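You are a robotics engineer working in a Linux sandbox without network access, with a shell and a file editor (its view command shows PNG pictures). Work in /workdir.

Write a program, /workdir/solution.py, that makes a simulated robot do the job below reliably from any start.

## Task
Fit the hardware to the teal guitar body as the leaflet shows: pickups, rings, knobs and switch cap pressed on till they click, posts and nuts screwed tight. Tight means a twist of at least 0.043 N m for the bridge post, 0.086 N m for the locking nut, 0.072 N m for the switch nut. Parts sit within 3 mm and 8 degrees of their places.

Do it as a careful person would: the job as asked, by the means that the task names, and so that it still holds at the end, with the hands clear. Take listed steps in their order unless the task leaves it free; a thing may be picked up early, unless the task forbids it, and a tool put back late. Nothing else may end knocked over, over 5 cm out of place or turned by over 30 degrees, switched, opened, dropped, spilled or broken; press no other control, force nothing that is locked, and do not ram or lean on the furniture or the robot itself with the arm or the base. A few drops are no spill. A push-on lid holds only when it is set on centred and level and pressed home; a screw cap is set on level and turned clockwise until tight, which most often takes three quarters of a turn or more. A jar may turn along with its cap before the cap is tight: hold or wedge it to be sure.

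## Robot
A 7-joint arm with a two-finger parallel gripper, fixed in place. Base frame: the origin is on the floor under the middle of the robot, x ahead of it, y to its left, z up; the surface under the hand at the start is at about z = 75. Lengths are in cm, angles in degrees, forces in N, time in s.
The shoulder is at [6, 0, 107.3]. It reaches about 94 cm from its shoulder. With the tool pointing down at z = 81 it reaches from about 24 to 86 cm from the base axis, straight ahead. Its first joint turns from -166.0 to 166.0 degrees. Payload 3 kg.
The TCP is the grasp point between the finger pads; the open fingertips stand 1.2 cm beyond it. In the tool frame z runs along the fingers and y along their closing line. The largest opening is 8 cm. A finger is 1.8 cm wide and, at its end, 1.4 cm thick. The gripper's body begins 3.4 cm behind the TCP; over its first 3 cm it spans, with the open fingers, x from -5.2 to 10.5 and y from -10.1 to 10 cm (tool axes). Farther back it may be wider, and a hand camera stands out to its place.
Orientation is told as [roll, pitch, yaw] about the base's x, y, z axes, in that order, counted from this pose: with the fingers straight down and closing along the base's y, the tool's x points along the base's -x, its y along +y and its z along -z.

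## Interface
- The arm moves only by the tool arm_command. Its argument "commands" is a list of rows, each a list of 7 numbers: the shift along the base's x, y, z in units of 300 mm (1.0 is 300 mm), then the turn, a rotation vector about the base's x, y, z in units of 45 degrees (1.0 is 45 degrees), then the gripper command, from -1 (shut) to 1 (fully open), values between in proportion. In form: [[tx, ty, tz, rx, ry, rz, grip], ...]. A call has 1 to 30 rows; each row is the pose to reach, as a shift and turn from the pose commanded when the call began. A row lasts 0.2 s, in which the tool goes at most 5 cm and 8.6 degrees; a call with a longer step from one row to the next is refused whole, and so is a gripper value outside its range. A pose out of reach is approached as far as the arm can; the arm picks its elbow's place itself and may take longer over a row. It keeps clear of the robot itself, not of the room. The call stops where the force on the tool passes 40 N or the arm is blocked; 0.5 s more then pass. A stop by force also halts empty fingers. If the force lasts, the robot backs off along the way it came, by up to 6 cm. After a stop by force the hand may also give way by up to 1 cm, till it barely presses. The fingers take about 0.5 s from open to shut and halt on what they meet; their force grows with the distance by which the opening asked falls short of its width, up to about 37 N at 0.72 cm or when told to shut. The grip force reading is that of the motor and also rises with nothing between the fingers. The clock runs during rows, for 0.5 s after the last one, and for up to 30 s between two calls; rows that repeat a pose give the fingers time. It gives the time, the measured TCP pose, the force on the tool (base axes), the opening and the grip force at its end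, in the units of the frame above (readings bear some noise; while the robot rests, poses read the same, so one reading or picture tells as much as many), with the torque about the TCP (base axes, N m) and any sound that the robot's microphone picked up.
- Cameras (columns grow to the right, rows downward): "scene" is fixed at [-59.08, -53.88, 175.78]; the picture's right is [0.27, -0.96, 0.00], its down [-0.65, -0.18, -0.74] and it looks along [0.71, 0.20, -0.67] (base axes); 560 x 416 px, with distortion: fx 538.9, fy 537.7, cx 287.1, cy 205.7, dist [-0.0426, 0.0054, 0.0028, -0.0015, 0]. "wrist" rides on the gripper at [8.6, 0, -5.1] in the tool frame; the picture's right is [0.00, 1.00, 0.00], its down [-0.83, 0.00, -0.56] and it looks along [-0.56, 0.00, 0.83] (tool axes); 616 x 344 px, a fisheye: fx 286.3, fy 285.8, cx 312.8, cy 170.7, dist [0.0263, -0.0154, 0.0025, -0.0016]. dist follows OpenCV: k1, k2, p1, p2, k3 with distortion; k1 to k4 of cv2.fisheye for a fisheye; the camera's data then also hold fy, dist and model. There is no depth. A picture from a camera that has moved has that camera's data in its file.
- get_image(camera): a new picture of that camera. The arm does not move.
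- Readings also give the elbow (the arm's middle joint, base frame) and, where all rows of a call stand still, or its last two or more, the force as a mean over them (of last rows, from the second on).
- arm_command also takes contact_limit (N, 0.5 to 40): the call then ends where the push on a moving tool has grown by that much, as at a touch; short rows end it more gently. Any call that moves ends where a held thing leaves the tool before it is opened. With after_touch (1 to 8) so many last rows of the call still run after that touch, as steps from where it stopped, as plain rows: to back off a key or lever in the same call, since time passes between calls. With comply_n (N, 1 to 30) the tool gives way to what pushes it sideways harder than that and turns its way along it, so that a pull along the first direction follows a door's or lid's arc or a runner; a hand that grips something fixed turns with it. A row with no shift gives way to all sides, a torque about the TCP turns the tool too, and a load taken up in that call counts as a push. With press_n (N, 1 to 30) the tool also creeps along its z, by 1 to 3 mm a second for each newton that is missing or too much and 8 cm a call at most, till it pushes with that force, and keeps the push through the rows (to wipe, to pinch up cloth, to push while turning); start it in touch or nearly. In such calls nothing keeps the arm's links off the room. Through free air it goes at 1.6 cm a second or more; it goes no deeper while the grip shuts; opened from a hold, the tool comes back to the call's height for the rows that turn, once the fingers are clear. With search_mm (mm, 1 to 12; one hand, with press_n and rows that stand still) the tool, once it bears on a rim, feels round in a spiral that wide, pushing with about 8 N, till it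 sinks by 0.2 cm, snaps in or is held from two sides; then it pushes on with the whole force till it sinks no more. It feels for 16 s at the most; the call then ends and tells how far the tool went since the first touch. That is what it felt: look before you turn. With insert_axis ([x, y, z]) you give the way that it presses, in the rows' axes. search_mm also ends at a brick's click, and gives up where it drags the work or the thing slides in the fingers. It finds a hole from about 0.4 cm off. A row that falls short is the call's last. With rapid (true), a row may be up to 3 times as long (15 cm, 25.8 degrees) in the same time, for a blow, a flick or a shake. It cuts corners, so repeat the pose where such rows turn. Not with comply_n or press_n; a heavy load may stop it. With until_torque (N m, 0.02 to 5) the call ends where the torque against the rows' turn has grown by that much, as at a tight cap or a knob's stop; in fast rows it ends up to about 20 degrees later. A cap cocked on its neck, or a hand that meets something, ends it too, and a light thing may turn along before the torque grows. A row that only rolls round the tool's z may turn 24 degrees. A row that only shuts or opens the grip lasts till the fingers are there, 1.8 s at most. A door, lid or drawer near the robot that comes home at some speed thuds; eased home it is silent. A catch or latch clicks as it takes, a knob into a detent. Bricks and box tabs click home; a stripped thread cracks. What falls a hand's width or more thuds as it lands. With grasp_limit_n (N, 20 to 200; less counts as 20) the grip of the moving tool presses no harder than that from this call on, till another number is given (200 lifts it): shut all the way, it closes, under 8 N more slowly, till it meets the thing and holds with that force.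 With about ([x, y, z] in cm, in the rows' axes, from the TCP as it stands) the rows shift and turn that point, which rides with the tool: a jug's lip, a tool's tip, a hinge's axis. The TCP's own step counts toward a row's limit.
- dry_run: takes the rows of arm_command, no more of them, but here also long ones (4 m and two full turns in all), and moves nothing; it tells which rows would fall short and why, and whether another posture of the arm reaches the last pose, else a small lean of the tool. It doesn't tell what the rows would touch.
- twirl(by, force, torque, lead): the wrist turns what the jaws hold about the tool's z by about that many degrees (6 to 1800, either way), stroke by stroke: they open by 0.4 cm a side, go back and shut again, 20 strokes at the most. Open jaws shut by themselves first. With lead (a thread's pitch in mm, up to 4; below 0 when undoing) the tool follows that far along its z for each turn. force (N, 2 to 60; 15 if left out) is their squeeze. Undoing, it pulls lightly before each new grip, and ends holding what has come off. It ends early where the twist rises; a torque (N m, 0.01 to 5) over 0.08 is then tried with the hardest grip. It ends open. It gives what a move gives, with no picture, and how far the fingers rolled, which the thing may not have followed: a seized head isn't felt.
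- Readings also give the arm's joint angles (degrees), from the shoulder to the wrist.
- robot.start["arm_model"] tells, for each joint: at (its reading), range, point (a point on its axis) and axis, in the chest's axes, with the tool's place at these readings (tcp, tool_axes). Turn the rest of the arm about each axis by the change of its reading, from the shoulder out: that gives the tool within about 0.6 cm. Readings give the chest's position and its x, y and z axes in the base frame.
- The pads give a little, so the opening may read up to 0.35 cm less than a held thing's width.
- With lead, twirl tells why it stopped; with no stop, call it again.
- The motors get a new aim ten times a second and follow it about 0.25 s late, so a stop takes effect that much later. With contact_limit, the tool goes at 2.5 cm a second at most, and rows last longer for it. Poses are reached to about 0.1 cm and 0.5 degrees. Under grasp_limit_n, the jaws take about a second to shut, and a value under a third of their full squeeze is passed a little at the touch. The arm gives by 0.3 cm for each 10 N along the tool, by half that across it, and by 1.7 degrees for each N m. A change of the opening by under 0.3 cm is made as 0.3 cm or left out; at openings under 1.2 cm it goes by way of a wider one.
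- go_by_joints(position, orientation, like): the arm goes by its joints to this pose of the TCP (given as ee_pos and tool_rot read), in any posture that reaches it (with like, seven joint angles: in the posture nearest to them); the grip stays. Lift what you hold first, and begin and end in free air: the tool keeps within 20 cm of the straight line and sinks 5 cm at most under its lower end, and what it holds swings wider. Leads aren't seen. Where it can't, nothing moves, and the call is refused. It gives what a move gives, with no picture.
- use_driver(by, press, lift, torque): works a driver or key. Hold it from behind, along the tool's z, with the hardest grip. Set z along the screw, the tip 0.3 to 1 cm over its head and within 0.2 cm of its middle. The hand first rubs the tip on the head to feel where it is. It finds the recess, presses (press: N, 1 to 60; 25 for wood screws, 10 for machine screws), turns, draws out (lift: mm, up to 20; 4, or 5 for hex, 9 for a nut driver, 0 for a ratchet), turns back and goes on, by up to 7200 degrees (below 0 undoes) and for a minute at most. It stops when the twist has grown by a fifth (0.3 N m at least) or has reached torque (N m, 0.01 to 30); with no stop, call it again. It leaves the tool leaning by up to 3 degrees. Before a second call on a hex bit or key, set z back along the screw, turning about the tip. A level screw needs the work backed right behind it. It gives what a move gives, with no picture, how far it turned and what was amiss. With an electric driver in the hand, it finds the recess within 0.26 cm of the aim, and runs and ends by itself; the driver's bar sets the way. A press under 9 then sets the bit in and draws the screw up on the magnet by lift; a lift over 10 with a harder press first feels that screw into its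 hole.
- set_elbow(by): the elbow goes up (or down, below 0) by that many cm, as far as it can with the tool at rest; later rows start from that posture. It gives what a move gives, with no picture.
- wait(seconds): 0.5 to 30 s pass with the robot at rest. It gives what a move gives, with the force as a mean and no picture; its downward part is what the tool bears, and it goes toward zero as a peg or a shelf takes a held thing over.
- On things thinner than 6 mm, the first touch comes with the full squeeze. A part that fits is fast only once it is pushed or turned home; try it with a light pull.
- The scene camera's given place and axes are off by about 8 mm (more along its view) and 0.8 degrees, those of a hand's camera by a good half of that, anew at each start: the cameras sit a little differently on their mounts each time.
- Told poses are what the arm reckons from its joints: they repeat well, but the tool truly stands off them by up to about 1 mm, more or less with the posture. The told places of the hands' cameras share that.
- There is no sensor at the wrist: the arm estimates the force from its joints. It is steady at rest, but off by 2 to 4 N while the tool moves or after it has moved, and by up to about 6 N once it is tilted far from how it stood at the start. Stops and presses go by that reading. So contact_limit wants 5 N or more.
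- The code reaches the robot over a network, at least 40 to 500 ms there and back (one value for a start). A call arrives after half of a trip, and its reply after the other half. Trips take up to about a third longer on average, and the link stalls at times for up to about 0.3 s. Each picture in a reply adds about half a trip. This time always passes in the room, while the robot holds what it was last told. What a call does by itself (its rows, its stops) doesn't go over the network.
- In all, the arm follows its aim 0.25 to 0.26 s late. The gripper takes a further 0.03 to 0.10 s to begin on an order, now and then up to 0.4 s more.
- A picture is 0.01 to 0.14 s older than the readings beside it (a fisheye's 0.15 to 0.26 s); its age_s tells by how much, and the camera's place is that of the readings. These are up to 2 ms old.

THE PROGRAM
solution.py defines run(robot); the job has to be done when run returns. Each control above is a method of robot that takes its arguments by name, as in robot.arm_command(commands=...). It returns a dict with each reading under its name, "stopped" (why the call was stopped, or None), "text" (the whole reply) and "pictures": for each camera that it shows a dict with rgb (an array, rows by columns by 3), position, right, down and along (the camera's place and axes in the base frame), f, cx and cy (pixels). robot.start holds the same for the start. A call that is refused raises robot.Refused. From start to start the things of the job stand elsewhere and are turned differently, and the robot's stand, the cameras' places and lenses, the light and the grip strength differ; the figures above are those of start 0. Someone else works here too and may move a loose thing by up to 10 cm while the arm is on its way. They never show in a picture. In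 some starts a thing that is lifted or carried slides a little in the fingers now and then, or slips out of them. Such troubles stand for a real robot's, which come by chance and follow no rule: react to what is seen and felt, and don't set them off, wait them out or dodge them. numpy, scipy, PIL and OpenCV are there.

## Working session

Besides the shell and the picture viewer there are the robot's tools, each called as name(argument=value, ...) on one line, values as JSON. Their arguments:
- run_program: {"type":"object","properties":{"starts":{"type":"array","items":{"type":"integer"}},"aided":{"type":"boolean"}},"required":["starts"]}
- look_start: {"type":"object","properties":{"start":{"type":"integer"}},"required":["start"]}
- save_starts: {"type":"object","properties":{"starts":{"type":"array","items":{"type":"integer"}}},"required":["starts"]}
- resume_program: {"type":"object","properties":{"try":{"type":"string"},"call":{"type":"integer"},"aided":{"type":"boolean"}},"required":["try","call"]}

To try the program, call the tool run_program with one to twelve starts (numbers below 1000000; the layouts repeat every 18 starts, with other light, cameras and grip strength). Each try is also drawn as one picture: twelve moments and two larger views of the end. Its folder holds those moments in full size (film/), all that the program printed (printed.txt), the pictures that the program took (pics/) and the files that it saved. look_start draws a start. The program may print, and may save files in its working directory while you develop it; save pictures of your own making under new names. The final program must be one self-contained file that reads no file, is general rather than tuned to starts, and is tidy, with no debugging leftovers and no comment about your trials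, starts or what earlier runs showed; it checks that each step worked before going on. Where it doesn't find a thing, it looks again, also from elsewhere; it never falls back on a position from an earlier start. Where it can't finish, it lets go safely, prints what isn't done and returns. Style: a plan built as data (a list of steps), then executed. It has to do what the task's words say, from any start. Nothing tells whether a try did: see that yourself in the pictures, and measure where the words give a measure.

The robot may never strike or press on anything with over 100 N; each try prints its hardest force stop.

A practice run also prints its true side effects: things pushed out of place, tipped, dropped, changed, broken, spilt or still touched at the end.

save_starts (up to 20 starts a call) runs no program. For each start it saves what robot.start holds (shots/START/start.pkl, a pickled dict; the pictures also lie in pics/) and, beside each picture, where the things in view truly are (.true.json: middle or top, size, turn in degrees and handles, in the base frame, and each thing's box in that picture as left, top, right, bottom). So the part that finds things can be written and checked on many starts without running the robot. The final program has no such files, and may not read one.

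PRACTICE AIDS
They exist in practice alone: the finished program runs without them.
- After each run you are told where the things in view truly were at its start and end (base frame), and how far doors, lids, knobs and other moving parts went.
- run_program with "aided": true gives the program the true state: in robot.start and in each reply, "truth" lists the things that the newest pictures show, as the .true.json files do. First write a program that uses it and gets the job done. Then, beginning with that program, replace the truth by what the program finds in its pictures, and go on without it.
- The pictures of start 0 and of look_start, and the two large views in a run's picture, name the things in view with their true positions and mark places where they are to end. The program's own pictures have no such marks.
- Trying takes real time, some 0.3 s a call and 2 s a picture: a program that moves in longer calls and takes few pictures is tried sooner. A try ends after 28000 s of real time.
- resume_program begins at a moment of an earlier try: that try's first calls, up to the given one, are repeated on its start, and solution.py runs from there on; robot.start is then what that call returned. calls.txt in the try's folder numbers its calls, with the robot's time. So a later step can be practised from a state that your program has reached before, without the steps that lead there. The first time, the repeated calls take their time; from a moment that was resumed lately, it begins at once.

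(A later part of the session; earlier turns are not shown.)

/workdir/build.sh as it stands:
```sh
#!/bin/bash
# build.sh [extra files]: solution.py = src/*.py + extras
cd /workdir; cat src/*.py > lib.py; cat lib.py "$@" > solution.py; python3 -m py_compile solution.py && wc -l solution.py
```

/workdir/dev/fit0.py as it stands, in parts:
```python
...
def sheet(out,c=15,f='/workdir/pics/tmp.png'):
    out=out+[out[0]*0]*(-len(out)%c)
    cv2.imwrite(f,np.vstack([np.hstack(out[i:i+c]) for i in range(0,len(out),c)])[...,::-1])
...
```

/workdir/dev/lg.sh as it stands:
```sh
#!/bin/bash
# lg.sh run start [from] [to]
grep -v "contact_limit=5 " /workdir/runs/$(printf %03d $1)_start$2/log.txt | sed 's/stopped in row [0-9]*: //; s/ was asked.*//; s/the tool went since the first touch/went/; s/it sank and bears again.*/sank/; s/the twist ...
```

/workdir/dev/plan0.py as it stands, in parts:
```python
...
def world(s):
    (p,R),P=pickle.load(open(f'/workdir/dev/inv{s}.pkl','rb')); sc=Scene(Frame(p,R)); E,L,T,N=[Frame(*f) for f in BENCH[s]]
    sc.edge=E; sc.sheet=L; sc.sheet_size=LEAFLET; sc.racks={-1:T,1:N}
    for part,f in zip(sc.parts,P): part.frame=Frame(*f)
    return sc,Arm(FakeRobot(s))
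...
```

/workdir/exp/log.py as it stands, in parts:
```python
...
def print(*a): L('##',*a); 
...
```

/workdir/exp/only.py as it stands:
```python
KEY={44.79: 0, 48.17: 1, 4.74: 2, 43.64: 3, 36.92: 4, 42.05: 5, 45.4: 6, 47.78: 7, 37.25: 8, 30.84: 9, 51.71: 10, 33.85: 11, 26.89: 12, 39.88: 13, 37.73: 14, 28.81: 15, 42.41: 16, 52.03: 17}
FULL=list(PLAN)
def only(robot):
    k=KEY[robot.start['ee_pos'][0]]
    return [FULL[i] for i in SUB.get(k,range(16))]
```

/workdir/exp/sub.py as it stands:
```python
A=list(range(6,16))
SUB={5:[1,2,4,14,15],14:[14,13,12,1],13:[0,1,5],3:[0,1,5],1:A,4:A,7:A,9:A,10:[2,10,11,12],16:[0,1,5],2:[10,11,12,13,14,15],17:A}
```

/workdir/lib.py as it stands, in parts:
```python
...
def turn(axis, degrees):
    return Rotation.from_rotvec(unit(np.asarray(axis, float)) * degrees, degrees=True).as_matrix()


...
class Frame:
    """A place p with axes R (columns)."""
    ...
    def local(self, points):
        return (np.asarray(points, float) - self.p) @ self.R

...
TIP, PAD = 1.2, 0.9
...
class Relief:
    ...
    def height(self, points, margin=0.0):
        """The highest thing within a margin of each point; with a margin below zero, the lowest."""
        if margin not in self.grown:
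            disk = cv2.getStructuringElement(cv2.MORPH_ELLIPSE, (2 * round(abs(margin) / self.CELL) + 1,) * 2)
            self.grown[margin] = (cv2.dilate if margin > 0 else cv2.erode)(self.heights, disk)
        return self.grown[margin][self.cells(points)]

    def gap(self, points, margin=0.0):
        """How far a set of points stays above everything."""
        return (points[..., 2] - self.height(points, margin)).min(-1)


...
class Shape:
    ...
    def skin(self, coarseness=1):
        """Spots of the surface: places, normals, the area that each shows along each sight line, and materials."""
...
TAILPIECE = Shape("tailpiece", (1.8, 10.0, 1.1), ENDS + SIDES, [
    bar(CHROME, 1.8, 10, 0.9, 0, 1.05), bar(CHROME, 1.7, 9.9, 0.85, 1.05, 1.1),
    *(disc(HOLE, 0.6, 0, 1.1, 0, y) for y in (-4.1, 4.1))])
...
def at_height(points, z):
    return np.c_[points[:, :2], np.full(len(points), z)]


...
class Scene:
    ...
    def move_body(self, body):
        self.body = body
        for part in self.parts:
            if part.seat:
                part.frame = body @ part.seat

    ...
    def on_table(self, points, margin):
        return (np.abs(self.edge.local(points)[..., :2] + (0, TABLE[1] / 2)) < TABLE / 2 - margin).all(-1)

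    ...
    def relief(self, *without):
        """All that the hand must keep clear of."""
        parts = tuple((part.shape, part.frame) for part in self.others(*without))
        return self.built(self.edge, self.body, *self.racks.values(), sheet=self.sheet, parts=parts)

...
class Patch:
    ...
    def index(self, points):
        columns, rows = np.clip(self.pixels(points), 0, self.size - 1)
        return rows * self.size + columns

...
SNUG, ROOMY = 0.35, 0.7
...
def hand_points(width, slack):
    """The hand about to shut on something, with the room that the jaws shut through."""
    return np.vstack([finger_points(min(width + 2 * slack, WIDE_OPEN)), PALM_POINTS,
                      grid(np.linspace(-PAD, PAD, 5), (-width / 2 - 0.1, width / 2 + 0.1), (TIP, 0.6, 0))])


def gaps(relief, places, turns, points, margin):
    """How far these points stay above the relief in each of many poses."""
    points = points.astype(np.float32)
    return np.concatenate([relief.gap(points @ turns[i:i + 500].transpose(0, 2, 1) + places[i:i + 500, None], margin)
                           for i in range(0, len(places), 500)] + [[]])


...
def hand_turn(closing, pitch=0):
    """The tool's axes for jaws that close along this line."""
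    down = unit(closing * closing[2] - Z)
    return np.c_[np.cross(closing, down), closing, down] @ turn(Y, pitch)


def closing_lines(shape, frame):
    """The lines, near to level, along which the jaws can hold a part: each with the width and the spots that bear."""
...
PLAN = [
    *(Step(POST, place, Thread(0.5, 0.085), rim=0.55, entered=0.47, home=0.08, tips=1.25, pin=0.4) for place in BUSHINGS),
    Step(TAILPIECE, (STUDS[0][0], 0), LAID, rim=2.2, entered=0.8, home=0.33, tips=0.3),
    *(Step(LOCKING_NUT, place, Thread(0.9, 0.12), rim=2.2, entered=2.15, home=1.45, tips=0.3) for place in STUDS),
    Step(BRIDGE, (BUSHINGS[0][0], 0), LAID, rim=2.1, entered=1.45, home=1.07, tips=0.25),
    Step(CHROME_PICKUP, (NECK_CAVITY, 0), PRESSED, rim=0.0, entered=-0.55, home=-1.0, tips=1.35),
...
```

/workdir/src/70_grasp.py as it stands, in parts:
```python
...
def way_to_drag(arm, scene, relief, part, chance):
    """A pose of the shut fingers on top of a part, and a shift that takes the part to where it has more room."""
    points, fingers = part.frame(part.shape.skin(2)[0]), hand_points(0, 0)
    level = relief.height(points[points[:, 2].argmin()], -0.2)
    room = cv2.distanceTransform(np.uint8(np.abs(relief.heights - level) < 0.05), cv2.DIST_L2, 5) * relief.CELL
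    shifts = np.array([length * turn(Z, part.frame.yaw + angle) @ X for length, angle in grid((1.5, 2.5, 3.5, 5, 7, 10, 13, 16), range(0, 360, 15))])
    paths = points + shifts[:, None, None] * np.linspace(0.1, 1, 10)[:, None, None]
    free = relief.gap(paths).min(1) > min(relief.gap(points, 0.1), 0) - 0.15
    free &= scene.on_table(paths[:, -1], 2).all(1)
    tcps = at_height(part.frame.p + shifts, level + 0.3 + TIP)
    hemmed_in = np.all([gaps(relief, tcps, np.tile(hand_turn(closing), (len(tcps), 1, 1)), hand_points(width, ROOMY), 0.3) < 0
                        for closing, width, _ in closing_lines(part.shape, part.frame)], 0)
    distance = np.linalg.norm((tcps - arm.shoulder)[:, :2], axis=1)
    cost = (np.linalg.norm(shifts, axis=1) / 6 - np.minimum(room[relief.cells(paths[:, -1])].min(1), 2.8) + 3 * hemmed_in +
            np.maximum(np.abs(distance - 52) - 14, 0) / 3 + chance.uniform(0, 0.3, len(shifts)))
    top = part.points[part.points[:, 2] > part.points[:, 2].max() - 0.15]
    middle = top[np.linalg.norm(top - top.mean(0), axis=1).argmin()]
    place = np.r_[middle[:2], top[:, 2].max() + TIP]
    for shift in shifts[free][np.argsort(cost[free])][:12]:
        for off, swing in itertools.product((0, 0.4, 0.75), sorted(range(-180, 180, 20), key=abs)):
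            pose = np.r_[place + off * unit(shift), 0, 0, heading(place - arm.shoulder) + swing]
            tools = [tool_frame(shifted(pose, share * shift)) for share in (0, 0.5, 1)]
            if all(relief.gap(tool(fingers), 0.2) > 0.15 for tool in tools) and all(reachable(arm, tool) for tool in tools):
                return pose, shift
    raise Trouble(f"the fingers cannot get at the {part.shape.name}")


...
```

```bash
cd /workdir/dev; export OMP_NUM_THREADS=1; cat > p10.py <<'E'
from plan0 import *
sc,arm=world(10)
for step in PLAN[:2]:
    part=[p for p in sc.parts if p.shape is step.shape and not p.seat][0]; part.seat=Frame((*step.place,step.home+step.shape.size[2]/2)); sc.move_body(sc.body)
part=[p for p in sc.parts if p.shape is TAILPIECE][0]
rel=sc.relief(part)
points=part.frame(part.shape.skin(2)[0])
level = rel.height(points[points[:, 2].argmin()], -0.2); print(level)
for L in (13,16,18):
  for a in (75,90,105,255,270,285):
    s=L*turn(Z,part.frame.yaw+a)@X
    paths=points+s*np.linspace(.125,1,8)[:,None,None]
    fr=rel.gap(paths).min()
    t=at_height((part.frame.p+s)[None],level+.3+TIP)
    g=[gaps(rel,t,hand_turn(c)[None],hand_points(w,ROOMY),.3)[0] for c,w,_ in closing_lines(part.shape,part.frame)]
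    g2=[gaps(rel,t,hand_turn(c)[None],hand_points(w,SNUG),.2)[0] for c,w,_ in closing_lines(part.shape,part.frame)]
    if fr>-.15: print(L,a,(s@sc.body.R).round(1),round(fr,2),np.round(g,1),np.round(g2,1),sc.on_table(paths[-1],2).all(),np.hypot(t[0,0]-6,t[0,1]))
print(sc.body.local(sc.sheet.p), sc.body.local(sc.edge.p))
E
python3 p10.py | tail -50
```

```text
74.961555
13 90 [-0.4 13.   0. ] 0.06 [-0.8 -0.8] [-0.8 -0.8] True 31.01001014755363
13 270 [  0.4 -13.    0. ] 0.06 [-0.8 -4.8] [-0.8 -4.3] True 55.8247769237574
16 90 [-0.4 16.   0. ] 0.06 [0.3 0.3] [0.3 0.3] False 28.28412438333506
18 90 [-0.5 18.   0. ] 0.06 [0.3 0.3] [0.3 0.3] False 26.499792464326248
[  0.02 -17.59  -4.2 ] [-0.   19.75 -4.2 ]
```

```bash
cd /workdir; python3 - <<'E'
p='src/70_grasp.py'; s=open(p).read()
old=s[s.index("    hemmed_in = np.all("):s.index("    distance = np.linalg.norm((tcps")]
new='''    hemmed_in = np.array([[gaps(relief, tcps + aside * part.frame.R[:, 1], np.tile(hand_turn(closing), (len(tcps), 1, 1)),
                                hand_points(width, ROOMY), 0.3) < 0 for closing, width, _ in closing_lines(part.shape, part.frame)]
                          for aside in np.array([0, -0.35, 0.35]) * (part.shape.size[1] - part.shape.size[0])]).all(1)
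'''
s=s.replace(old,new)
s=s.replace(''' + 3 * hemmed_in +
            np.maximum(np.abs(distance - 52) - 14, 0) / 3 + chance.uniform(0, 0.3, len(shifts)))''',''' +
            1.5 * hemmed_in[0] + 6 * hemmed_in.all(0) + np.maximum(np.abs(distance - 52) - 14, 0) / 3 + chance.uniform(0, 0.3, len(shifts)))''')
open(p,'w').write(s)
E
./build.sh exp/log.py exp/only.py exp/sub.py; cd dev; export OMP_NUM_THREADS=1; timeout 500 python3 plan1.py "[10,3,7,16]"
```

```text
2077 solution.py
10 8s [0, 0, 0] tailpiece 0DRAG1.5 0DRAG1.5 0DRAG10.0 0(3>3 w1.8); bridge 16(7>-3 w1.3); chromeP 26(0>0 w3.8); blackP 17(-7>-15 w3.8); scap 89(-27>51 w1.1); knob 89(0>0 w1.4) 89(51>-27 w2.5); knob 37(31>-3 w2.5)
3 14s [0, 0, 0] bridge 89DRAG2.5 89(0>0 w1.3)TOPPLE 0DRAG3.5; blackP 0(-7>-7 w3.8); scap 89(0>0 w1.6) 90(51>-27 w1.1); knob 31(31>0 w2.5); knob 179(0>0 w2.5) 179(51>-27 w2.5) 89(51>-27 w2.5)
7 5s [0, 0, 0] post 37DRAG2.5 37(35>0 w1.8); bridge 0(0>0 w1.3); chromeP 17(0>-11 w7.0); blackP 20(-18>-19 w3.8); scap 89(51>-27 w1.1); knob 40(39>0 w2.5)
16 4s [0, 0, 0] post 124(51>-23 w1.8) 36(35>0 w1.8); tailpiece 12(0>11 w1.8); bridge 0DRAG3.5; scap 89(-27>51 w1.1); knob 41(-3>35 w2.5)
```

run_program(starts=[5,14,13,3,1,4,7,9,10,16,2,17], aided=true)

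```text
start 5: the program ran to its end; ended at 63 s after 45 calls; force stops 0; side effects: none; picture: runs/018_start5/film.png
truly, at the start (base frame, cm): teal guitar body middle [42.6, 12.5, 78.2], turned -90.0 degrees; tailpiece middle [31.2, -18.3, 76.7], turned -31.0 degrees; bridge middle [51.0, -21.8, 76.8], turned -90.0 degrees; switch plate middle [34.9, 50.3, 77.2], turned -89.0 degrees; bridge post middle [57.4, -15.6, 77.1], turned -113.0 degrees; bridge post middle [46.8, -28.3, 77.1], turned -157.0 degrees; locking nut middle [41.1, -28.7, 76.7], turned 101.0 degrees; locking nut middle [39.2, -11.5, 75.6], turned 56.0 degrees; chrome pickup middle [54.0, 40.0, 77.2], turned 125.0 degrees; black pickup middle [54.7, 53.4, 77.2], turned 103.0 degrees; pickup ring middle [44.5, 39.8, 76.5], turned -178.0 degrees; pickup ring middle [40.3, 53.5, 76.5], turned -10.0 degrees; switch nut middle [33.5, 40.8, 76.5], turned 151.0 degrees; switch cap middle [33.6, 55.3, 75.5], turned 89.0 degrees; control knob middle [53.6, -25.1, 76.8], turned 98.0 degrees; control knob middle [51.2, -17.8, 76.8], turned 50.0 degrees
truly, at the end (base frame, cm): teal guitar body middle [42.6, 12.5, 78.2], turned -90.0 degrees; tailpiece middle [31.2, -18.3, 76.7], turned -31.0 degrees; bridge middle [51.0, -21.8, 76.8], turned -90.0 degrees; switch plate middle [34.9, 50.3, 77.2], turned -89.0 degrees; bridge post middle [57.4, -15.6, 77.1], turned -113.0 degrees; bridge post middle [46.8, -28.3, 77.1], turned -157.0 degrees; locking nut middle [41.1, -28.7, 76.7], turned 101.0 degrees; locking nut middle [39.2, -11.5, 75.6], turned 56.0 degrees; chrome pickup middle [54.0, 40.0, 77.2], turned 125.0 degrees; black pickup middle [54.7, 53.4, 77.2], turned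 103.0 degrees; pickup ring middle [44.5, 39.8, 76.5], turned -178.0 degrees; pickup ring middle [40.3, 53.5, 76.5], turned -10.0 degrees; control knob middle [53.6, -25.1, 76.8], turned 98.0 degrees; control knob middle [51.2, -17.8, 76.8], turned 50.0 degrees; control knob middle [35.0, -30.1, 76.3], turned -71.0 degrees; leaflet middle [69.7, 13.4, 88.3], turned -91.0 degrees
elf.search(shape, place + NEARBY * reach, 1) for place in apart[:3]), key=lambda found: found[1])
                ~~~~~~~~~~~^^^^^^^^^^^^^^^^^^^^^^^^^^^^^^^^^^
  File "solution.py", line 1160, in search
    places, turns = places[[0, 1, 2, 0]], np.concatenate([turns[:3], turns[:1] @ turn(Y, 180)])
                    ~~~~~~^^^^^^^^^^^^^^
IndexError: index 2 is out of bounds for axis 0 with size 2

0 fitted, 0 troubles; END cpu 10 real 159

start 14: the program ran to its end; ended at 67 s after 45 calls; force stops 0; side effects: none; picture: runs/018_start14/film.png
truly, at the start (base frame, cm): teal guitar body middle [42.6, 7.5, 78.2], turned -90.0 degrees; tailpiece middle [29.3, -22.1, 76.7], turned -140.0 degrees; bridge middle [57.0, -33.2, 76.6], turned 146.0 degrees; switch plate middle [35.0, 45.5, 77.2], turned -90.0 degrees; bridge post middle [51.0, -18.7, 75.9], turned 14.0 degrees; bridge post middle [45.8, -32.9, 77.1], turned -179.0 degrees; locking nut middle [50.5, -35.4, 76.7], turned 58.0 degrees; locking nut middle [41.8, -34.2, 76.7], turned 170.0 degrees; chrome pickup middle [52.7, 36.8, 77.2], turned -90.0 degrees; black pickup middle [58.1, 43.2, 77.1], turned -107.0 degrees; pickup ring middle [43.1, 36.8, 76.5], turned -90.0 degrees; pickup ring middle [43.1, 45.2, 76.5], turned -90.0 degrees; switch nut middle [40.3, 50.3, 75.3], turned 89.0 degrees;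 switch cap middle [50.4, 43.7, 76.7], turned -83.0 degrees; control knob middle [40.9, -28.1, 76.8], turned 178.0 degrees; control knob middle [44.2, -18.7, 76.3], turned -110.0 degrees
truly, at the end (base frame, cm): teal guitar body middle [42.6, 7.5, 78.2], turned -90.0 degrees; tailpiece middle [29.3, -22.1, 76.7], turned -140.0 degrees; bridge middle [57.0, -33.2, 76.6], turned 146.0 degrees; switch plate middle [35.0, 45.5, 77.2], turned -90.0 degrees; bridge post middle [51.0, -18.7, 75.9], turned 14.0 degrees; bridge post middle [45.8, -32.9, 77.1], turned -179.0 degrees; locking nut middle [50.5, -35.4, 76.7], turned 58.0 degrees; locking nut middle [41.8, -34.2, 76.7], turned 170.0 degrees; chrome pickup middle [52.7, 36.8, 77.2], turned -90.0 degrees; black pickup middle [58.1, 43.2, 77.1], turned -107.0 degrees; pickup ring middle [43.1, 36.8, 76.5], turned -90.0 degrees; pickup ring middle [43.1, 45.2, 76.5], turned -90.0 degrees; switch nut middle [40.3, 50.3, 75.3], turned 89.0 degrees; switch cap middle [50.4, 43.7, 76.7], turned -83.0 degrees; control knob middle [40.9, -28.1, 76.8], turned 178.0 degrees; control knob middle [44.2, -18.7, 76.3], turned -110.0 degrees
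elf.search(shape, place + NEARBY * reach, 1) for place in apart[:3]), key=lambda found: found[1])
                ~~~~~~~~~~~^^^^^^^^^^^^^^^^^^^^^^^^^^^^^^^^^^
  File "solution.py", line 1160, in search
    places, turns = places[[0, 1, 2, 0]], np.concatenate([turns[:3], turns[:1] @ turn(Y, 180)])
                    ~~~~~~^^^^^^^^^^^^^^
IndexError: index 2 is out of bounds for axis 0 with size 2

0 fitted, 0 troubles; END cpu 10 real 124

start 13: the program ran to its end; ended at 74 s after 45 calls; force stops 0; side effects: none; picture: runs/018_start13/film.png
truly, at the start (base frame, cm): teal guitar body middle [52.6, 17.5, 78.2], turned -90.0 degrees; tailpiece middle [61.0, -21.4, 76.7], turned -90.0 degrees; bridge middle [67.9, -5.0, 75.6], turned 92.0 degrees; switch plate middle [47.8, 57.3, 77.2], turned -97.0 degrees; bridge post middle [49.1, -6.9, 75.9], turned 28.0 degrees; bridge post middle [37.0, -20.5, 75.7], turned -130.0 degrees; locking nut middle [48.8, -25.3, 75.6], turned -153.0 degrees; locking nut middle [56.9, -6.7, 75.6], turned -5.0 degrees; chrome pickup middle [66.3, 46.8, 77.2], turned -43.0 degrees; black pickup middle [67.1, 59.6, 77.0], turned 57.0 degrees; pickup ring middle [55.4, 45.3, 76.5], turned -164.0 degrees; pickup ring middle [54.1, 58.1, 76.5], turned 160.0 degrees; switch nut middle [45.7, 42.4, 75.4], turned 68.0 degrees; switch cap middle [49.4, 49.9, 76.7], turned -75.0 degrees; control knob middle [53.3, -11.6, 76.8], turned -68.0 degrees; control knob middle [40.7, -7.9, 76.8], turned 44.0 degrees
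truly, at the end (base frame, cm): teal guitar body middle [52.6, 17.5, 78.2], turned -90.0 degrees; tailpiece middle [61.0, -21.4, 76.7], turned -90.0 degrees; bridge middle [67.9, -5.0, 75.6], turned 92.0 degrees; switch plate middle [47.8, 57.3, 77.2], turned -97.0 degrees; bridge post middle [49.1, -6.9, 75.9], turned 28.0 degrees; bridge post middle [37.0, -20.5, 75.7], turned -130.0 degrees; locking nut middle [48.8, -25.3, 75.6], turned -153.0 degrees; locking nut middle [56.9, -6.7, 75.6], turned -5.0 degrees; chrome pickup middle [66.3, 46.8, 77.2], turned -43.0 degrees; black pickup middle [67.1, 59.6, 77.0], turned 57.0 degrees; pickup ring middle [55.4, 45.3, 76.5], turned -164.0 degrees; pickup ring middle [54.1, 58.1, 76.5], turned 160.0 degrees; switch nut middle [45.7, 42.4, 75.4], turned 68.0 degrees; switch cap middle [49.4, 49.9, 76.7], turned -75.0 degrees; control knob middle [53.3, -11.6, 76.8], turned -68.0 degrees; control knob middle [40.7, -7.9, 76.8], turned 44.0 degrees
elf.search(shape, place + NEARBY * reach, 1) for place in apart[:3]), key=lambda found: found[1])
                ~~~~~~~~~~~^^^^^^^^^^^^^^^^^^^^^^^^^^^^^^^^^^
  File "solution.py", line 1160, in search
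    places, turns = places[[0, 1, 2, 0]], np.concatenate([turns[:3], turns[:1] @ turn(Y, 180)])
                    ~~~~~~^^^^^^^^^^^^^^
IndexError: index 2 is out of bounds for axis 0 with size 2

0 fitted, 0 troubles; END cpu 10 real 158

start 3: the program ran to its end; ended at 80 s after 45 calls; force stops 0; side effects: none; picture: runs/018_start3/film.png
truly, at the start (base frame, cm): teal guitar body middle [57.6, 12.5, 78.2], turned -90.0 degrees; tailpiece middle [66.0, -26.4, 76.7], turned -90.0 degrees; bridge middle [51.4, -31.0, 75.6], turned -24.0 degrees; switch plate middle [47.8, 48.8, 77.2], turned -81.0 degrees; bridge post middle [69.4, -20.2, 77.1], turned -133.0 degrees; bridge post middle [46.7, -13.5, 77.1], turned 168.0 degrees; locking nut middle [59.6, -23.2, 76.7], turned 89.0 degrees; locking nut middle [44.7, -17.1, 76.7], turned 14.0 degrees; chrome pickup middle [68.9, 42.7, 77.2], turned -108.0 degrees; black pickup middle [67.6, 54.5, 77.2], turned 154.0 degrees; pickup ring middle [57.2, 41.6, 76.5], turned -81.0 degrees; pickup ring middle [53.4, 51.3, 76.5], turned 159.0 degrees; switch nut middle [45.4, 51.0, 76.5], turned -107.0 degrees; switch cap middle [61.1, 55.9, 75.5], turned 78.0 degrees; control knob middle [71.9, -30.3, 76.3], turned 159.0 degrees; control knob middle [53.9, -14.8, 76.8], turned -145.0 degrees
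truly, at the end (base frame, cm): teal guitar body middle [57.6, 12.5, 78.2], turned -90.0 degrees; tailpiece middle [66.0, -26.4, 76.7], turned -90.0 degrees; bridge middle [51.4, -31.0, 75.6], turned -24.0 degrees; switch plate middle [47.8, 48.8, 77.2], turned -81.0 degrees; bridge post middle [69.4, -20.2, 77.1], turned -133.0 degrees; bridge post middle [46.7, -13.5, 77.1], turned 168.0 degrees; locking nut middle [59.6, -23.2, 76.7], turned 89.0 degrees; locking nut middle [44.7, -17.1, 76.7], turned 14.0 degrees; chrome pickup middle [68.9, 42.7, 77.2], turned -108.0 degrees; black pickup middle [67.6, 54.5, 77.2], turned 154.0 degrees; pickup ring middle [57.2, 41.6, 76.5], turned -81.0 degrees; pickup ring middle [53.4, 51.3, 76.5], turned 159.0 degrees; switch nut middle [45.4, 51.0, 76.5], turned -107.0 degrees; switch cap middle [61.1, 55.9, 75.5], turned 78.0 degrees; control knob middle [71.9, -30.3, 76.3], turned 159.0 degrees; control knob middle [53.9, -14.8, 76.8], turned -145.0 degrees
elf.search(shape, place + NEARBY * reach, 1) for place in apart[:3]), key=lambda found: found[1])
                ~~~~~~~~~~~^^^^^^^^^^^^^^^^^^^^^^^^^^^^^^^^^^
  File "solution.py", line 1160, in search
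    places, turns = places[[0, 1, 2, 0]], np.concatenate([turns[:3], turns[:1] @ turn(Y, 180)])
                    ~~~~~~^^^^^^^^^^^^^^
IndexError: index 2 is out of bounds for axis 0 with size 2

0 fitted, 0 troubles; END cpu 10 real 179

start 1: the program ran to its end; ended at 111 s after 64 calls; force stops 1, the hardest at 40 N; side effects: none; picture: runs/018_start1/film.png
truly, at the start (base frame, cm): teal guitar body middle [62.6, 7.5, 78.2], turned -90.0 degrees; tailpiece middle [75.7, -33.4, 76.7], turned -82.0 degrees; bridge middle [69.7, -29.5, 76.8], turned -91.0 degrees; switch plate middle [55.1, 46.0, 77.2], turned -87.0 degrees; bridge post middle [69.8, -19.5, 75.9], turned -144.0 degrees; bridge post middle [76.3, -22.4, 77.1], turned 0.0 degrees; locking nut middle [59.9, -17.0, 75.6], turned 53.0 degrees; locking nut middle [53.1, -29.1, 76.7], turned 69.0 degrees; chrome pickup middle [73.3, 38.3, 77.2], turned -87.0 degrees; black pickup middle [77.3, 47.5, 77.2], turned -32.0 degrees; pickup ring middle [60.3, 41.3, 76.5], turned 126.0 degrees; pickup ring middle [54.8, 50.2, 76.4], turned 78.0 degrees; switch nut middle [54.1, 33.4, 76.5], turned -16.0 degrees; switch cap middle [73.9, 30.9, 75.5], turned -144.0 degrees; control knob middle [49.7, -20.8, 76.8], turned -70.0 degrees; control knob middle [59.4, -26.1, 76.8], turned 50.0 degrees
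truly, at the end (base frame, cm): teal guitar body middle [62.6, 7.5, 78.2], turned -90.0 degrees; tailpiece middle [75.7, -33.4, 76.7], turned -82.0 degrees; bridge middle [69.7, -29.5, 76.8], turned -91.0 degrees; switch plate middle [55.1, 46.0, 77.2], turned -87.0 degrees; bridge post middle [69.8, -19.5, 75.9], turned -144.0 degrees; bridge post middle [76.3, -22.4, 77.1], turned 0.0 degrees; locking nut middle [59.9, -17.0, 75.6], turned 53.0 degrees; locking nut middle [53.1, -29.1, 76.7], turned 69.0 degrees; chrome pickup middle [73.3, 38.3, 77.2], turned -87.0 degrees; black pickup middle [77.3, 47.5, 77.2], turned -32.0 degrees; pickup ring middle [60.3, 41.3, 76.5], turned 126.0 degrees; pickup ring middle [54.8, 50.2, 76.4], turned 78.0 degrees; switch nut middle [54.1, 33.4, 76.5], turned -16.0 degrees; switch cap middle [73.9, 30.9, 75.5], turned -144.0 degrees; control knob middle [49.7, -20.8, 76.8], turned -70.0 degrees; control knob middle [59.4, -26.1, 76.8], turned 50.0 degrees
elf.search(shape, place + NEARBY * reach, 1) for place in apart[:3]), key=lambda found: found[1])
                ~~~~~~~~~~~^^^^^^^^^^^^^^^^^^^^^^^^^^^^^^^^^^
  File "solution.py", line 1160, in search
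    places, turns = places[[0, 1, 2, 0]], np.concatenate([turns[:3], turns[:1] @ turn(Y, 180)])
                    ~~~~~~^^^^^^^^^^^^^^
IndexError: index 2 is out of bounds for axis 0 with size 2

0 fitted, 1 troubles; END cpu 11 real 158

start 4: the program ran to its end; ended at 100 s after 64 calls; force stops 1, the hardest at 40 N; side effects: none; picture: runs/018_start4/film.png
truly, at the start (base frame, cm): teal guitar body middle [52.6, 7.5, 78.2], turned -90.0 degrees; tailpiece middle [50.5, -35.1, 76.6], turned 4.0 degrees; bridge middle [53.9, -18.9, 76.8], turned -120.0 degrees; switch plate middle [44.0, 45.9, 77.2], turned -96.0 degrees; bridge post middle [38.7, -22.4, 76.0], turned -2.0 degrees; bridge post middle [39.0, -29.2, 76.0], turned 58.0 degrees; locking nut middle [45.8, -32.9, 76.7], turned 87.0 degrees; locking nut middle [70.7, -22.4, 75.6], turned 51.0 degrees; chrome pickup middle [61.2, 33.9, 77.2], turned 25.0 degrees; black pickup middle [57.7, 47.0, 77.2], turned -147.0 degrees; pickup ring middle [51.2, 36.4, 76.5], turned -96.0 degrees; pickup ring middle [45.5, 46.6, 76.5], turned 102.0 degrees; switch nut middle [36.2, 46.0, 75.4], turned 88.0 degrees; switch cap middle [41.1, 32.9, 75.5], turned -88.0 degrees; control knob middle [61.9, -22.8, 76.8], turned 11.0 degrees; control knob middle [57.1, -35.5, 76.2], turned 4.0 degrees
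truly, at the end (base frame, cm): teal guitar body middle [52.6, 7.5, 78.2], turned -90.0 degrees; tailpiece middle [50.5, -35.1, 76.6], turned 4.0 degrees; bridge middle [53.9, -18.9, 76.8], turned -120.0 degrees; switch plate middle [44.0, 45.9, 77.2], turned -96.0 degrees; bridge post middle [38.7, -22.4, 76.0], turned -2.0 degrees; bridge post middle [39.0, -29.2, 76.0], turned 58.0 degrees; locking nut middle [45.8, -32.9, 76.7], turned 87.0 degrees; locking nut middle [70.7, -22.4, 75.6], turned 51.0 degrees; chrome pickup middle [61.2, 33.9, 77.2], turned 25.0 degrees; black pickup middle [57.7, 47.0, 77.2], turned -147.0 degrees; pickup ring middle [51.2, 36.4, 76.5], turned -96.0 degrees; pickup ring middle [45.5, 46.6, 76.5], turned 102.0 degrees; switch nut middle [36.2, 46.0, 75.4], turned 88.0 degrees; switch cap middle [41.1, 32.9, 75.5], turned -88.0 degrees; control knob middle [61.9, -22.8, 76.8], turned 11.0 degrees; control knob middle [57.1, -35.5, 76.2], turned 4.0 degrees
elf.search(shape, place + NEARBY * reach, 1) for place in apart[:3]), key=lambda found: found[1])
                ~~~~~~~~~~~^^^^^^^^^^^^^^^^^^^^^^^^^^^^^^^^^^
  File "solution.py", line 1160, in search
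    places, turns = places[[0, 1, 2, 0]], np.concatenate([turns[:3], turns[:1] @ turn(Y, 180)])
                    ~~~~~~^^^^^^^^^^^^^^
IndexError: index 2 is out of bounds for axis 0 with size 2

0 fitted, 1 troubles; END cpu 10 real 150

start 7: the program ran to its end; ended at 84 s after 46 calls; force stops 0; side effects: none; picture: runs/018_start7/film.png
truly, at the start (base frame, cm): teal guitar body middle [52.6, 12.5, 78.2], turned -90.0 degrees; tailpiece middle [63.8, -26.1, 76.7], turned -91.0 degrees; bridge middle [68.2, -16.8, 76.8], turned -177.0 degrees; switch plate middle [44.2, 48.1, 77.2], turned -86.0 degrees; bridge post middle [51.8, -15.0, 77.1], turned 75.0 degrees; bridge post middle [40.4, -16.8, 75.7], turned -50.0 degrees; locking nut middle [38.6, -29.5, 75.6], turned 113.0 degrees; locking nut middle [44.7, -12.9, 76.7], turned 179.0 degrees; chrome pickup middle [68.0, 40.4, 77.1], turned 144.0 degrees; black pickup middle [62.8, 54.7, 76.7], turned 96.0 degrees; pickup ring middle [52.9, 40.0, 76.5], turned -86.0 degrees; pickup ring middle [52.3, 48.3, 76.5], turned -86.0 degrees; switch nut middle [39.2, 49.0, 76.5], turned -22.0 degrees; switch cap middle [40.3, 40.2, 76.7], turned 49.0 degrees; control knob middle [58.8, -13.2, 76.8], turned -133.0 degrees; control knob middle [50.1, -24.5, 76.8], turned 83.0 degrees
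truly, at the end (base frame, cm): teal guitar body middle [52.6, 12.5, 78.2], turned -90.0 degrees; tailpiece middle [63.8, -26.1, 76.7], turned -91.0 degrees; bridge middle [68.2, -16.8, 76.8], turned -177.0 degrees; switch plate middle [44.2, 48.1, 77.2], turned -86.0 degrees; bridge post middle [51.8, -15.0, 77.1], turned 75.0 degrees; bridge post middle [40.4, -16.8, 75.7], turned -50.0 degrees; locking nut middle [38.6, -29.5, 75.6], turned 113.0 degrees; locking nut middle [44.7, -12.9, 76.7], turned 179.0 degrees; chrome pickup middle [68.0, 40.4, 77.1], turned 144.0 degrees; black pickup middle [62.8, 54.7, 76.7], turned 96.0 degrees; pickup ring middle [52.9, 40.0, 76.5], turned -86.0 degrees; pickup ring middle [52.3, 48.3, 76.5], turned -86.0 degrees; switch nut middle [39.2, 49.0, 76.5], turned -22.0 degrees; switch cap middle [40.3, 40.2, 76.7], turned 49.0 degrees; control knob middle [58.8, -13.2, 76.8], turned -133.0 degrees; control knob middle [50.1, -24.5, 76.8], turned 83.0 degrees
elf.search(shape, place + NEARBY * reach, 1) for place in apart[:3]), key=lambda found: found[1])
                ~~~~~~~~~~~^^^^^^^^^^^^^^^^^^^^^^^^^^^^^^^^^^
  File "solution.py", line 1160, in search
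    places, turns = places[[0, 1, 2, 0]], np.concatenate([turns[:3], turns[:1] @ turn(Y, 180)])
                    ~~~~~~^^^^^^^^^^^^^^
IndexError: index 2 is out of bounds for axis 0 with size 2

0 fitted, 0 troubles; END cpu 10 real 163

start 9: the program ran to its end; ended at 63 s after 45 calls; force stops 0; side effects: none; picture: runs/018_start9/film.png
truly, at the start (base frame, cm): teal guitar body middle [47.6, 7.5, 78.2], turned -90.0 degrees; tailpiece middle [59.4, -33.8, 76.7], turned -17.0 degrees; bridge middle [53.5, -23.8, 76.8], turned 57.0 degrees; switch plate middle [41.0, 45.6, 77.2], turned -94.0 degrees; bridge post middle [48.6, -35.3, 76.0], turned 162.0 degrees; bridge post middle [43.4, -20.5, 77.1], turned -56.0 degrees; locking nut middle [40.6, -35.1, 75.6], turned -128.0 degrees; locking nut middle [53.5, -14.9, 75.6], turned -83.0 degrees; chrome pickup middle [61.8, 34.0, 77.2], turned 168.0 degrees; black pickup middle [58.6, 44.2, 77.2], turned -94.0 degrees; pickup ring middle [42.4, 35.3, 76.5], turned 116.0 degrees; pickup ring middle [52.2, 34.4, 76.5], turned -4.0 degrees; switch nut middle [57.6, 49.5, 75.9], turned -6.0 degrees; switch cap middle [33.5, 42.7, 75.5], turned -105.0 degrees; control knob middle [37.1, -16.9, 76.3], turned -109.0 degrees; control knob middle [41.5, -29.3, 76.8], turned -58.0 degrees
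truly, at the end (base frame, cm): teal guitar body middle [47.6, 7.5, 78.2], turned -90.0 degrees; tailpiece middle [59.4, -33.8, 76.7], turned -17.0 degrees; bridge middle [53.5, -23.8, 76.8], turned 57.0 degrees; switch plate middle [41.0, 45.6, 77.2], turned -94.0 degrees; bridge post middle [48.6, -35.3, 76.0], turned 162.0 degrees; bridge post middle [43.4, -20.5, 77.1], turned -56.0 degrees; locking nut middle [40.6, -35.1, 75.6], turned -128.0 degrees; locking nut middle [53.5, -14.9, 75.6], turned -83.0 degrees; chrome pickup middle [61.8, 34.0, 77.2], turned 168.0 degrees; black pickup middle [58.6, 44.2, 77.2], turned -94.0 degrees; pickup ring middle [42.4, 35.3, 76.5], turned 116.0 degrees; pickup ring middle [52.2, 34.4, 76.5], turned -4.0 degrees; switch nut middle [57.6, 49.5, 75.9], turned -6.0 degrees; control knob middle [37.1, -16.9, 76.3], turned -109.0 degrees; control knob middle [41.5, -29.3, 76.8], turned -58.0 degrees; control knob middle [33.5, -23.2, 76.2], turned 87.0 degrees
elf.search(shape, place + NEARBY * reach, 1) for place in apart[:3]), key=lambda found: found[1])
                ~~~~~~~~~~~^^^^^^^^^^^^^^^^^^^^^^^^^^^^^^^^^^
  File "solution.py", line 1160, in search
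    places, turns = places[[0, 1, 2, 0]], np.concatenate([turns[:3], turns[:1] @ turn(Y, 180)])
                    ~~~~~~^^^^^^^^^^^^^^
IndexError: index 2 is out of bounds for axis 0 with size 2

0 fitted, 0 troubles; END cpu 9 real 159

start 10: the program ran to its end; ended at 62 s after 45 calls; force stops 0; side effects: none; picture: runs/018_start10/film.png
truly, at the start (base frame, cm): teal guitar body middle [47.6, 12.5, 78.2], turned -90.0 degrees; tailpiece middle [47.7, -11.2, 75.5], turned 92.0 degrees; bridge middle [40.3, -29.7, 76.7], turned 151.0 degrees; switch plate middle [45.9, 52.0, 77.2], turned -100.0 degrees; bridge post middle [63.5, -13.2, 76.0], turned -46.0 degrees; bridge post middle [33.4, -16.1, 76.0], turned 130.0 degrees; locking nut middle [56.0, -15.9, 76.7], turned 10.0 degrees; locking nut middle [38.8, -15.2, 76.7], turned -106.0 degrees; chrome pickup middle [39.6, 54.8, 76.8], turned -10.0 degrees; black pickup middle [63.5, 53.4, 77.0], turned 108.0 degrees; pickup ring middle [62.4, 41.3, 76.5], turned -100.0 degrees; pickup ring middle [52.6, 54.4, 76.5], turned -170.0 degrees; switch nut middle [48.6, 39.1, 76.5], turned -1.0 degrees; switch cap middle [39.5, 43.8, 76.7], turned 119.0 degrees; control knob middle [40.7, -22.4, 76.8], turned -5.0 degrees; control knob middle [58.4, -30.2, 76.3], turned -108.0 degrees
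truly, at the end (base frame, cm): teal guitar body middle [47.6, 12.5, 78.2], turned -90.0 degrees; tailpiece middle [47.7, -11.2, 75.5], turned 92.0 degrees; bridge middle [40.3, -29.7, 76.7], turned 151.0 degrees; switch plate middle [45.9, 52.0, 77.2], turned -100.0 degrees; bridge post middle [63.5, -13.2, 76.0], turned -46.0 degrees; bridge post middle [33.4, -16.1, 76.0], turned 130.0 degrees; locking nut middle [56.0, -15.9, 76.7], turned 10.0 degrees; locking nut middle [38.8, -15.2, 76.7], turned -106.0 degrees; chrome pickup middle [39.6, 54.8, 76.8], turned -10.0 degrees; black pickup middle [63.5, 53.4, 77.0], turned 108.0 degrees; pickup ring middle [62.4, 41.3, 76.5], turned -100.0 degrees; pickup ring middle [52.6, 54.4, 76.5], turned -170.0 degrees; switch nut middle [48.6, 39.1, 76.5], turned -1.0 degrees; switch cap middle [39.5, 43.8, 76.7], turned 119.0 degrees; control knob middle [40.7, -22.4, 76.8], turned -5.0 degrees; control knob middle [58.4, -30.2, 76.3], turned -108.0 degrees
elf.search(shape, place + NEARBY * reach, 1) for place in apart[:3]), key=lambda found: found[1])
                ~~~~~~~~~~~^^^^^^^^^^^^^^^^^^^^^^^^^^^^^^^^^^
  File "solution.py", line 1160, in search
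    places, turns = places[[0, 1, 2, 0]], np.concatenate([turns[:3], turns[:1] @ turn(Y, 180)])
                    ~~~~~~^^^^^^^^^^^^^^
IndexError: index 2 is out of bounds for axis 0 with size 2

0 fitted, 0 troubles; END cpu 10 real 152

start 16: the program ran to its end; ended at 96 s after 64 calls; force stops 1, the hardest at 40 N; side effects: none; picture: runs/018_start16/film.png
truly, at the start (base frame, cm): teal guitar body middle [52.6, 12.5, 78.2], turned -90.0 degrees; tailpiece middle [62.5, -30.6, 76.4], turned -159.0 degrees; bridge middle [43.1, -30.0, 75.6], turned 90.0 degrees; switch plate middle [44.0, 49.2, 77.2], turned -87.0 degrees; bridge post middle [52.0, -29.0, 77.1], turned 16.0 degrees; bridge post middle [36.5, -21.2, 75.7], turned -162.0 degrees; locking nut middle [42.0, -27.2, 76.7], turned 101.0 degrees; locking nut middle [54.9, -21.5, 76.7], turned -149.0 degrees; chrome pickup middle [64.0, 38.6, 77.2], turned -92.0 degrees; black pickup middle [64.0, 49.5, 77.2], turned 36.0 degrees; pickup ring middle [52.5, 40.9, 76.5], turned -87.0 degrees; pickup ring middle [52.1, 49.2, 76.5], turned -87.0 degrees; switch nut middle [51.2, 55.0, 75.3], turned 173.0 degrees; switch cap middle [39.8, 51.8, 76.7], turned -131.0 degrees; control knob middle [39.8, -16.1, 76.8], turned 162.0 degrees; control knob middle [44.9, -11.9, 76.4], turned 117.0 degrees
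truly, at the end (base frame, cm): teal guitar body middle [52.6, 12.5, 78.2], turned -90.0 degrees; tailpiece middle [62.5, -30.6, 76.4], turned -159.0 degrees; bridge middle [43.1, -30.0, 75.6], turned 90.0 degrees; switch plate middle [44.0, 49.2, 77.2], turned -87.0 degrees; bridge post middle [52.0, -29.0, 77.1], turned 16.0 degrees; bridge post middle [36.5, -21.2, 75.7], turned -162.0 degrees; locking nut middle [42.0, -27.2, 76.7], turned 101.0 degrees; locking nut middle [54.9, -21.5, 76.7], turned -149.0 degrees; chrome pickup middle [64.0, 38.6, 77.2], turned -92.0 degrees; black pickup middle [64.0, 49.5, 77.2], turned 36.0 degrees; pickup ring middle [52.5, 40.9, 76.5], turned -87.0 degrees; pickup ring middle [52.1, 49.2, 76.5], turned -87.0 degrees; switch nut middle [51.2, 55.0, 75.3], turned 173.0 degrees; switch cap middle [39.8, 51.8, 76.7], turned -131.0 degrees; control knob middle [39.8, -16.1, 76.8], turned 162.0 degrees; control knob middle [44.9, -11.9, 76.4], turned 117.0 degrees
elf.search(shape, place + NEARBY * reach, 1) for place in apart[:3]), key=lambda found: found[1])
                ~~~~~~~~~~~^^^^^^^^^^^^^^^^^^^^^^^^^^^^^^^^^^
  File "solution.py", line 1160, in search
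    places, turns = places[[0, 1, 2, 0]], np.concatenate([turns[:3], turns[:1] @ turn(Y, 180)])
                    ~~~~~~^^^^^^^^^^^^^^
IndexError: index 2 is out of bounds for axis 0 with size 2

0 fitted, 1 troubles; END cpu 11 real 182

start 2: the program ran to its end; ended at 72 s after 45 calls; force stops 0; side effects: none; picture: runs/018_start2/film.png
truly, at the start (base frame, cm): teal guitar body middle [31.8, 42.5, 78.2], turned -45.0 degrees; tailpiece middle [64.0, 18.9, 76.7], turned 146.0 degrees; bridge middle [62.1, 24.2, 76.8], turned -45.0 degrees; switch plate middle [-0.2, 64.1, 77.2], turned -44.0 degrees; bridge post middle [51.7, 19.9, 77.1], turned -58.0 degrees; bridge post middle [71.3, 26.8, 75.7], turned 144.0 degrees; locking nut middle [44.7, 17.4, 76.7], turned -75.0 degrees; locking nut middle [46.1, 5.7, 75.6], turned 152.0 degrees; chrome pickup middle [22.7, 70.6, 77.2], turned -143.0 degrees; black pickup middle [13.8, 62.1, 77.2], turned -118.0 degrees; pickup ring middle [-5.8, 62.4, 76.1], turned 30.0 degrees; pickup ring middle [1.9, 72.6, 76.3], turned -78.0 degrees; switch nut middle [3.5, 50.9, 75.3], turned 6.0 degrees; switch cap middle [11.8, 78.2, 76.7], turned 32.0 degrees; control knob middle [47.0, 23.1, 76.3], turned -124.0 degrees; control knob middle [56.4, 9.8, 76.8], turned -54.0 degrees
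truly, at the end (base frame, cm): teal guitar body middle [31.8, 42.5, 78.2], turned -45.0 degrees; tailpiece middle [64.0, 18.9, 76.7], turned 146.0 degrees; bridge middle [62.1, 24.2, 76.8], turned -45.0 degrees; switch plate middle [-0.2, 64.1, 77.2], turned -44.0 degrees; bridge post middle [51.7, 19.9, 77.1], turned -58.0 degrees; bridge post middle [71.3, 26.8, 75.7], turned 144.0 degrees; locking nut middle [44.7, 17.4, 76.7], turned -75.0 degrees; locking nut middle [46.1, 5.7, 75.6], turned 152.0 degrees; chrome pickup middle [22.7, 70.6, 77.2], turned -143.0 degrees; black pickup middle [13.8, 62.1, 77.2], turned -118.0 degrees; pickup ring middle [-5.8, 62.4, 76.1], turned 30.0 degrees; pickup ring middle [1.9, 72.6, 76.3], turned -78.0 degrees; switch nut middle [3.5, 50.9, 75.3], turned 6.0 degrees; switch cap middle [11.8, 78.2, 76.7], turned 32.0 degrees; control knob middle [47.0, 23.1, 76.3], turned -124.0 degrees; control knob middle [56.4, 9.8, 76.8], turned -54.0 degrees
elf.search(shape, place + NEARBY * reach, 1) for place in apart[:3]), key=lambda found: found[1])
                ~~~~~~~~~~~^^^^^^^^^^^^^^^^^^^^^^^^^^^^^^^^^^
  File "solution.py", line 1160, in search
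    places, turns = places[[0, 1, 2, 0]], np.concatenate([turns[:3], turns[:1] @ turn(Y, 180)])
                    ~~~~~~^^^^^^^^^^^^^^
IndexError: index 2 is out of bounds for axis 0 with size 2

0 fitted, 0 troubles; END cpu 10 real 126

start 17: the program ran to its end; ended at 97 s after 64 calls; force stops 1, the hardest at 40 N; side effects: none; picture: runs/018_start17/film.png
truly, at the start (base frame, cm): teal guitar body middle [47.6, 12.5, 78.2], turned -90.0 degrees; tailpiece middle [56.6, -29.6, 76.3], turned 65.0 degrees; bridge middle [61.3, -20.6, 76.8], turned -97.0 degrees; switch plate middle [40.5, 50.4, 77.2], turned -92.0 degrees; bridge post middle [52.3, -22.9, 77.1], turned -36.0 degrees; bridge post middle [35.8, -28.0, 76.0], turned 53.0 degrees; locking nut middle [44.4, -20.5, 76.7], turned -43.0 degrees; locking nut middle [33.6, -15.7, 75.6], turned -40.0 degrees; chrome pickup middle [40.5, 36.5, 76.8], turned -95.0 degrees; black pickup middle [58.2, 49.5, 77.2], turned -92.0 degrees; pickup ring middle [50.1, 40.4, 76.5], turned 6.0 degrees; pickup ring middle [34.7, 45.2, 76.5], turned -115.0 degrees; switch nut middle [59.2, 54.2, 75.9], turned -20.0 degrees; switch cap middle [42.5, 45.4, 76.7], turned 3.0 degrees; control knob middle [39.4, -11.9, 76.3], turned -174.0 degrees; control knob middle [46.1, -15.0, 76.8], turned -116.0 degrees
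truly, at the end (base frame, cm): teal guitar body middle [47.6, 12.5, 78.2], turned -90.0 degrees; tailpiece middle [56.6, -29.6, 76.3], turned 65.0 degrees; bridge middle [61.3, -20.6, 76.8], turned -97.0 degrees; switch plate middle [40.5, 50.4, 77.2], turned -92.0 degrees; bridge post middle [52.3, -22.9, 77.1], turned -36.0 degrees; bridge post middle [35.8, -28.0, 76.0], turned 53.0 degrees; locking nut middle [44.4, -20.5, 76.7], turned -43.0 degrees; locking nut middle [33.6, -15.7, 75.6], turned -40.0 degrees; chrome pickup middle [40.5, 36.5, 76.8], turned -95.0 degrees; black pickup middle [58.2, 49.5, 77.2], turned -92.0 degrees; pickup ring middle [50.1, 40.4, 76.5], turned 6.0 degrees; pickup ring middle [34.7, 45.2, 76.5], turned -115.0 degrees; switch nut middle [59.2, 54.2, 75.9], turned -20.0 degrees; switch cap middle [42.5, 45.4, 76.7], turned 3.0 degrees; control knob middle [39.4, -11.9, 76.3], turned -174.0 degrees; control knob middle [46.1, -15.0, 76.8], turned -116.0 degrees
elf.search(shape, place + NEARBY * reach, 1) for place in apart[:3]), key=lambda found: found[1])
                ~~~~~~~~~~~^^^^^^^^^^^^^^^^^^^^^^^^^^^^^^^^^^
  File "solution.py", line 1160, in search
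    places, turns = places[[0, 1, 2, 0]], np.concatenate([turns[:3], turns[:1] @ turn(Y, 180)])
                    ~~~~~~^^^^^^^^^^^^^^
IndexError: index 2 is out of bounds for axis 0 with size 2

0 fitted, 1 troubles; END cpu 10 real 214
```

```bash
cd /workdir; for s in 1 4 16 17; do dev/lg.sh 18 $s | head -8 | cut -c1-220; grep -n -i -B2 -A1 "limit\b" runs/018_start$s/calls.txt | grep -v contact_limit | head -5 | cut -c1-250; done; sed -n 12,22p runs/018_start4/calls.txt | cut -c1-250
```

```text
 20 calibration 5 views 383 z 79.22 yaw 90.43
 29 ## trouble: the force on the tool passed its limit at 40 N 
 54 calibration 5 views 389 z 79.28 yaw 89.40
 65 touch True tips -0.03 
 110 calibration 8 views 614 z 79.25 yaw 89.94
 110 Traceback (most recent call last):
 File "solution.py", line 2066, in run
 try: _run(Spy(robot))
 21 calibration 5 views 362 z 79.17 yaw 89.75
 29 ## trouble: the force on the tool passed its limit at 40 N 
 53 calibration 5 views 364 z 79.16 yaw 89.23
 62 touch True tips 0.03 
 100 calibration 8 views 613 z 79.19 yaw 89.94
 100 Traceback (most recent call last):
 File "solution.py", line 2066, in run
 try: _run(Spy(robot))
 20 calibration 5 views 333 z 79.15 yaw 87.59
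 28 ## trouble: the force on the tool passed its limit at 40 N 
 50 calibration 5 views 324 z 79.10 yaw 87.71
 59 touch True tips 0.28 
 96 calibration 6 views 317 z 79.38 yaw 87.80
 96 Traceback (most recent call last):
 File "solution.py", line 2066, in run
 try: _run(Spy(robot))
 21 calibration 5 views 352 z 79.07 yaw 90.52
 28 ## trouble: the force on the tool passed its limit at 40 N 
 51 calibration 5 views 393 z 79.16 yaw 90.23
 60 touch True tips 0.09 
 97 calibration 8 views 631 z 79.24 yaw 89.83
 97 Traceback (most recent call last):
 File "solution.py", line 2066, in run
 try: _run(Spy(robot))
12 20.7 s go_by_joints
13 20.9 s get_image
14 23.2 s arm_command
15 26.3 s go_by_joints
16 29.3 s arm_command
17 30.6 s arm_command
18 32.5 s arm_command
19 35.0 s go_by_joints
20 36.5 s arm_command
21 36.8 s get_image
22 37.1 s get_image
```

```bash
cd /workdir; head -12 runs/018_start4/log.txt | cut -c1-250; ls runs/018_start4 runs/018_start4/film; head -30 runs/018_start13/log.txt | cut -c1-200; sed -n 12,22p runs/018_start13/calls.txt
```

```text
    21   calibration 5 views 362 z 79.17 yaw 89.75
    29 ##   trouble: stopped in row 12: the force on the tool passed its limit at 40 N (the readings are from after the stop); the commanded pose is now the measured one
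    53   calibration 5 views 364 z 79.16 yaw 89.23
    62    touch True tips 0.03 
   100   calibration 8 views 613 z 79.19 yaw 89.94
   100 Traceback (most recent call last):
  File "solution.py", line 2066, in run
    try: _run(Spy(robot))
         ~~~~^^^^^^^^^^^^
  File "solution.py", line 1967, in run
    fitter.persist(fitter.eye.set_up, 3)
    ~~~~~~~~~~~~~~^^^^^^^^^^^^^^^^^^^^^^
runs/018_start4:
calls.txt
film
film.png
log.pkl
log.txt
pics
printed.txt
solution.py

runs/018_start4/film:
00_0s.png
01_10s.png
02_17s.png
03_29s.png
04_37s.png
05_49s.png
06_55s.png
07_66s.png
08_77s.png
09_88s.png
10_94s.png
11_100s.png
    19   calibration 5 views 362 z 79.08 yaw 88.77
    28    touch True tips 0.17 
    74   calibration 6 views 411 z 79.25 yaw 89.63
    74 Traceback (most recent call last):
  File "solution.py", line 2066, in run
    try: _run(Spy(robot))
         ~~~~^^^^^^^^^^^^
  File "solution.py", line 1967, in run
    fitter.persist(fitter.eye.set_up, 3)
    ~~~~~~~~~~~~~~^^^^^^^^^^^^^^^^^^^^^^
  File "solution.py", line 1788, in persist
    return action()
  File "solution.py", line 1992, in new
    r=old(self,*a,**k)
  File "solution.py", line 1519, in set_up
    self.take_stock(views, scene.racks[side].p, [part for part in scene.parts if part.side == side and not part.frame])
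    ~~~~~~~~~~~~~~~^^^^^^^^^^^^^^^^^^^^^^^^^^^^^^^^^^^^^^^^^^^^^^^^^^^^^^^^^^^^^^^^^^^^^^^^^^^^^^^^^^^^^^^^^^^^^^^^^^^^
  File "solution.py", line 1992, in new
    r=old(self,*a,**k)
  File "solution.py", line 1550, in take_stock
    accept(part, *evidence.scan(part.shape, spots))
                  ~~~~~~~~~~~~~^^^^^^^^^^^^^^^^^^^
  File "solution.py", line 1179, in scan
    return max((self.search(shape, place + NEARBY * reach, 1) for place in apart[:3]), key=lambda found: found[1])
  File "solution.py", line 1179, in <genexpr>
    return max((self.search(shape, place + NEARBY * reach, 1) for place in apart[:3]), key=lambda found: found[1])
                ~~~~~~~~~~~^^^^^^^^^^^^^^^^^^^^^^^^^^^^^^^^^^
  File "solution.py", line 1160, in search
    places, turns = places[[0, 1, 2, 0]], np.concatenate([turns[:3], turns[:1] @ turn(Y, 180)])
                    ~~~~~~^^^^^^^^^^^^^^
12 18.9 s go_by_joints
13 19.1 s get_image
14 21.0 s arm_command
15 23.7 s go_by_joints
16 26.6 s arm_command
17 27.8 s arm_command
18 28.9 s arm_command
19 31.9 s go_by_joints
20 33.5 s arm_command
21 33.6 s get_image
22 36.3 s go_by_joints
```

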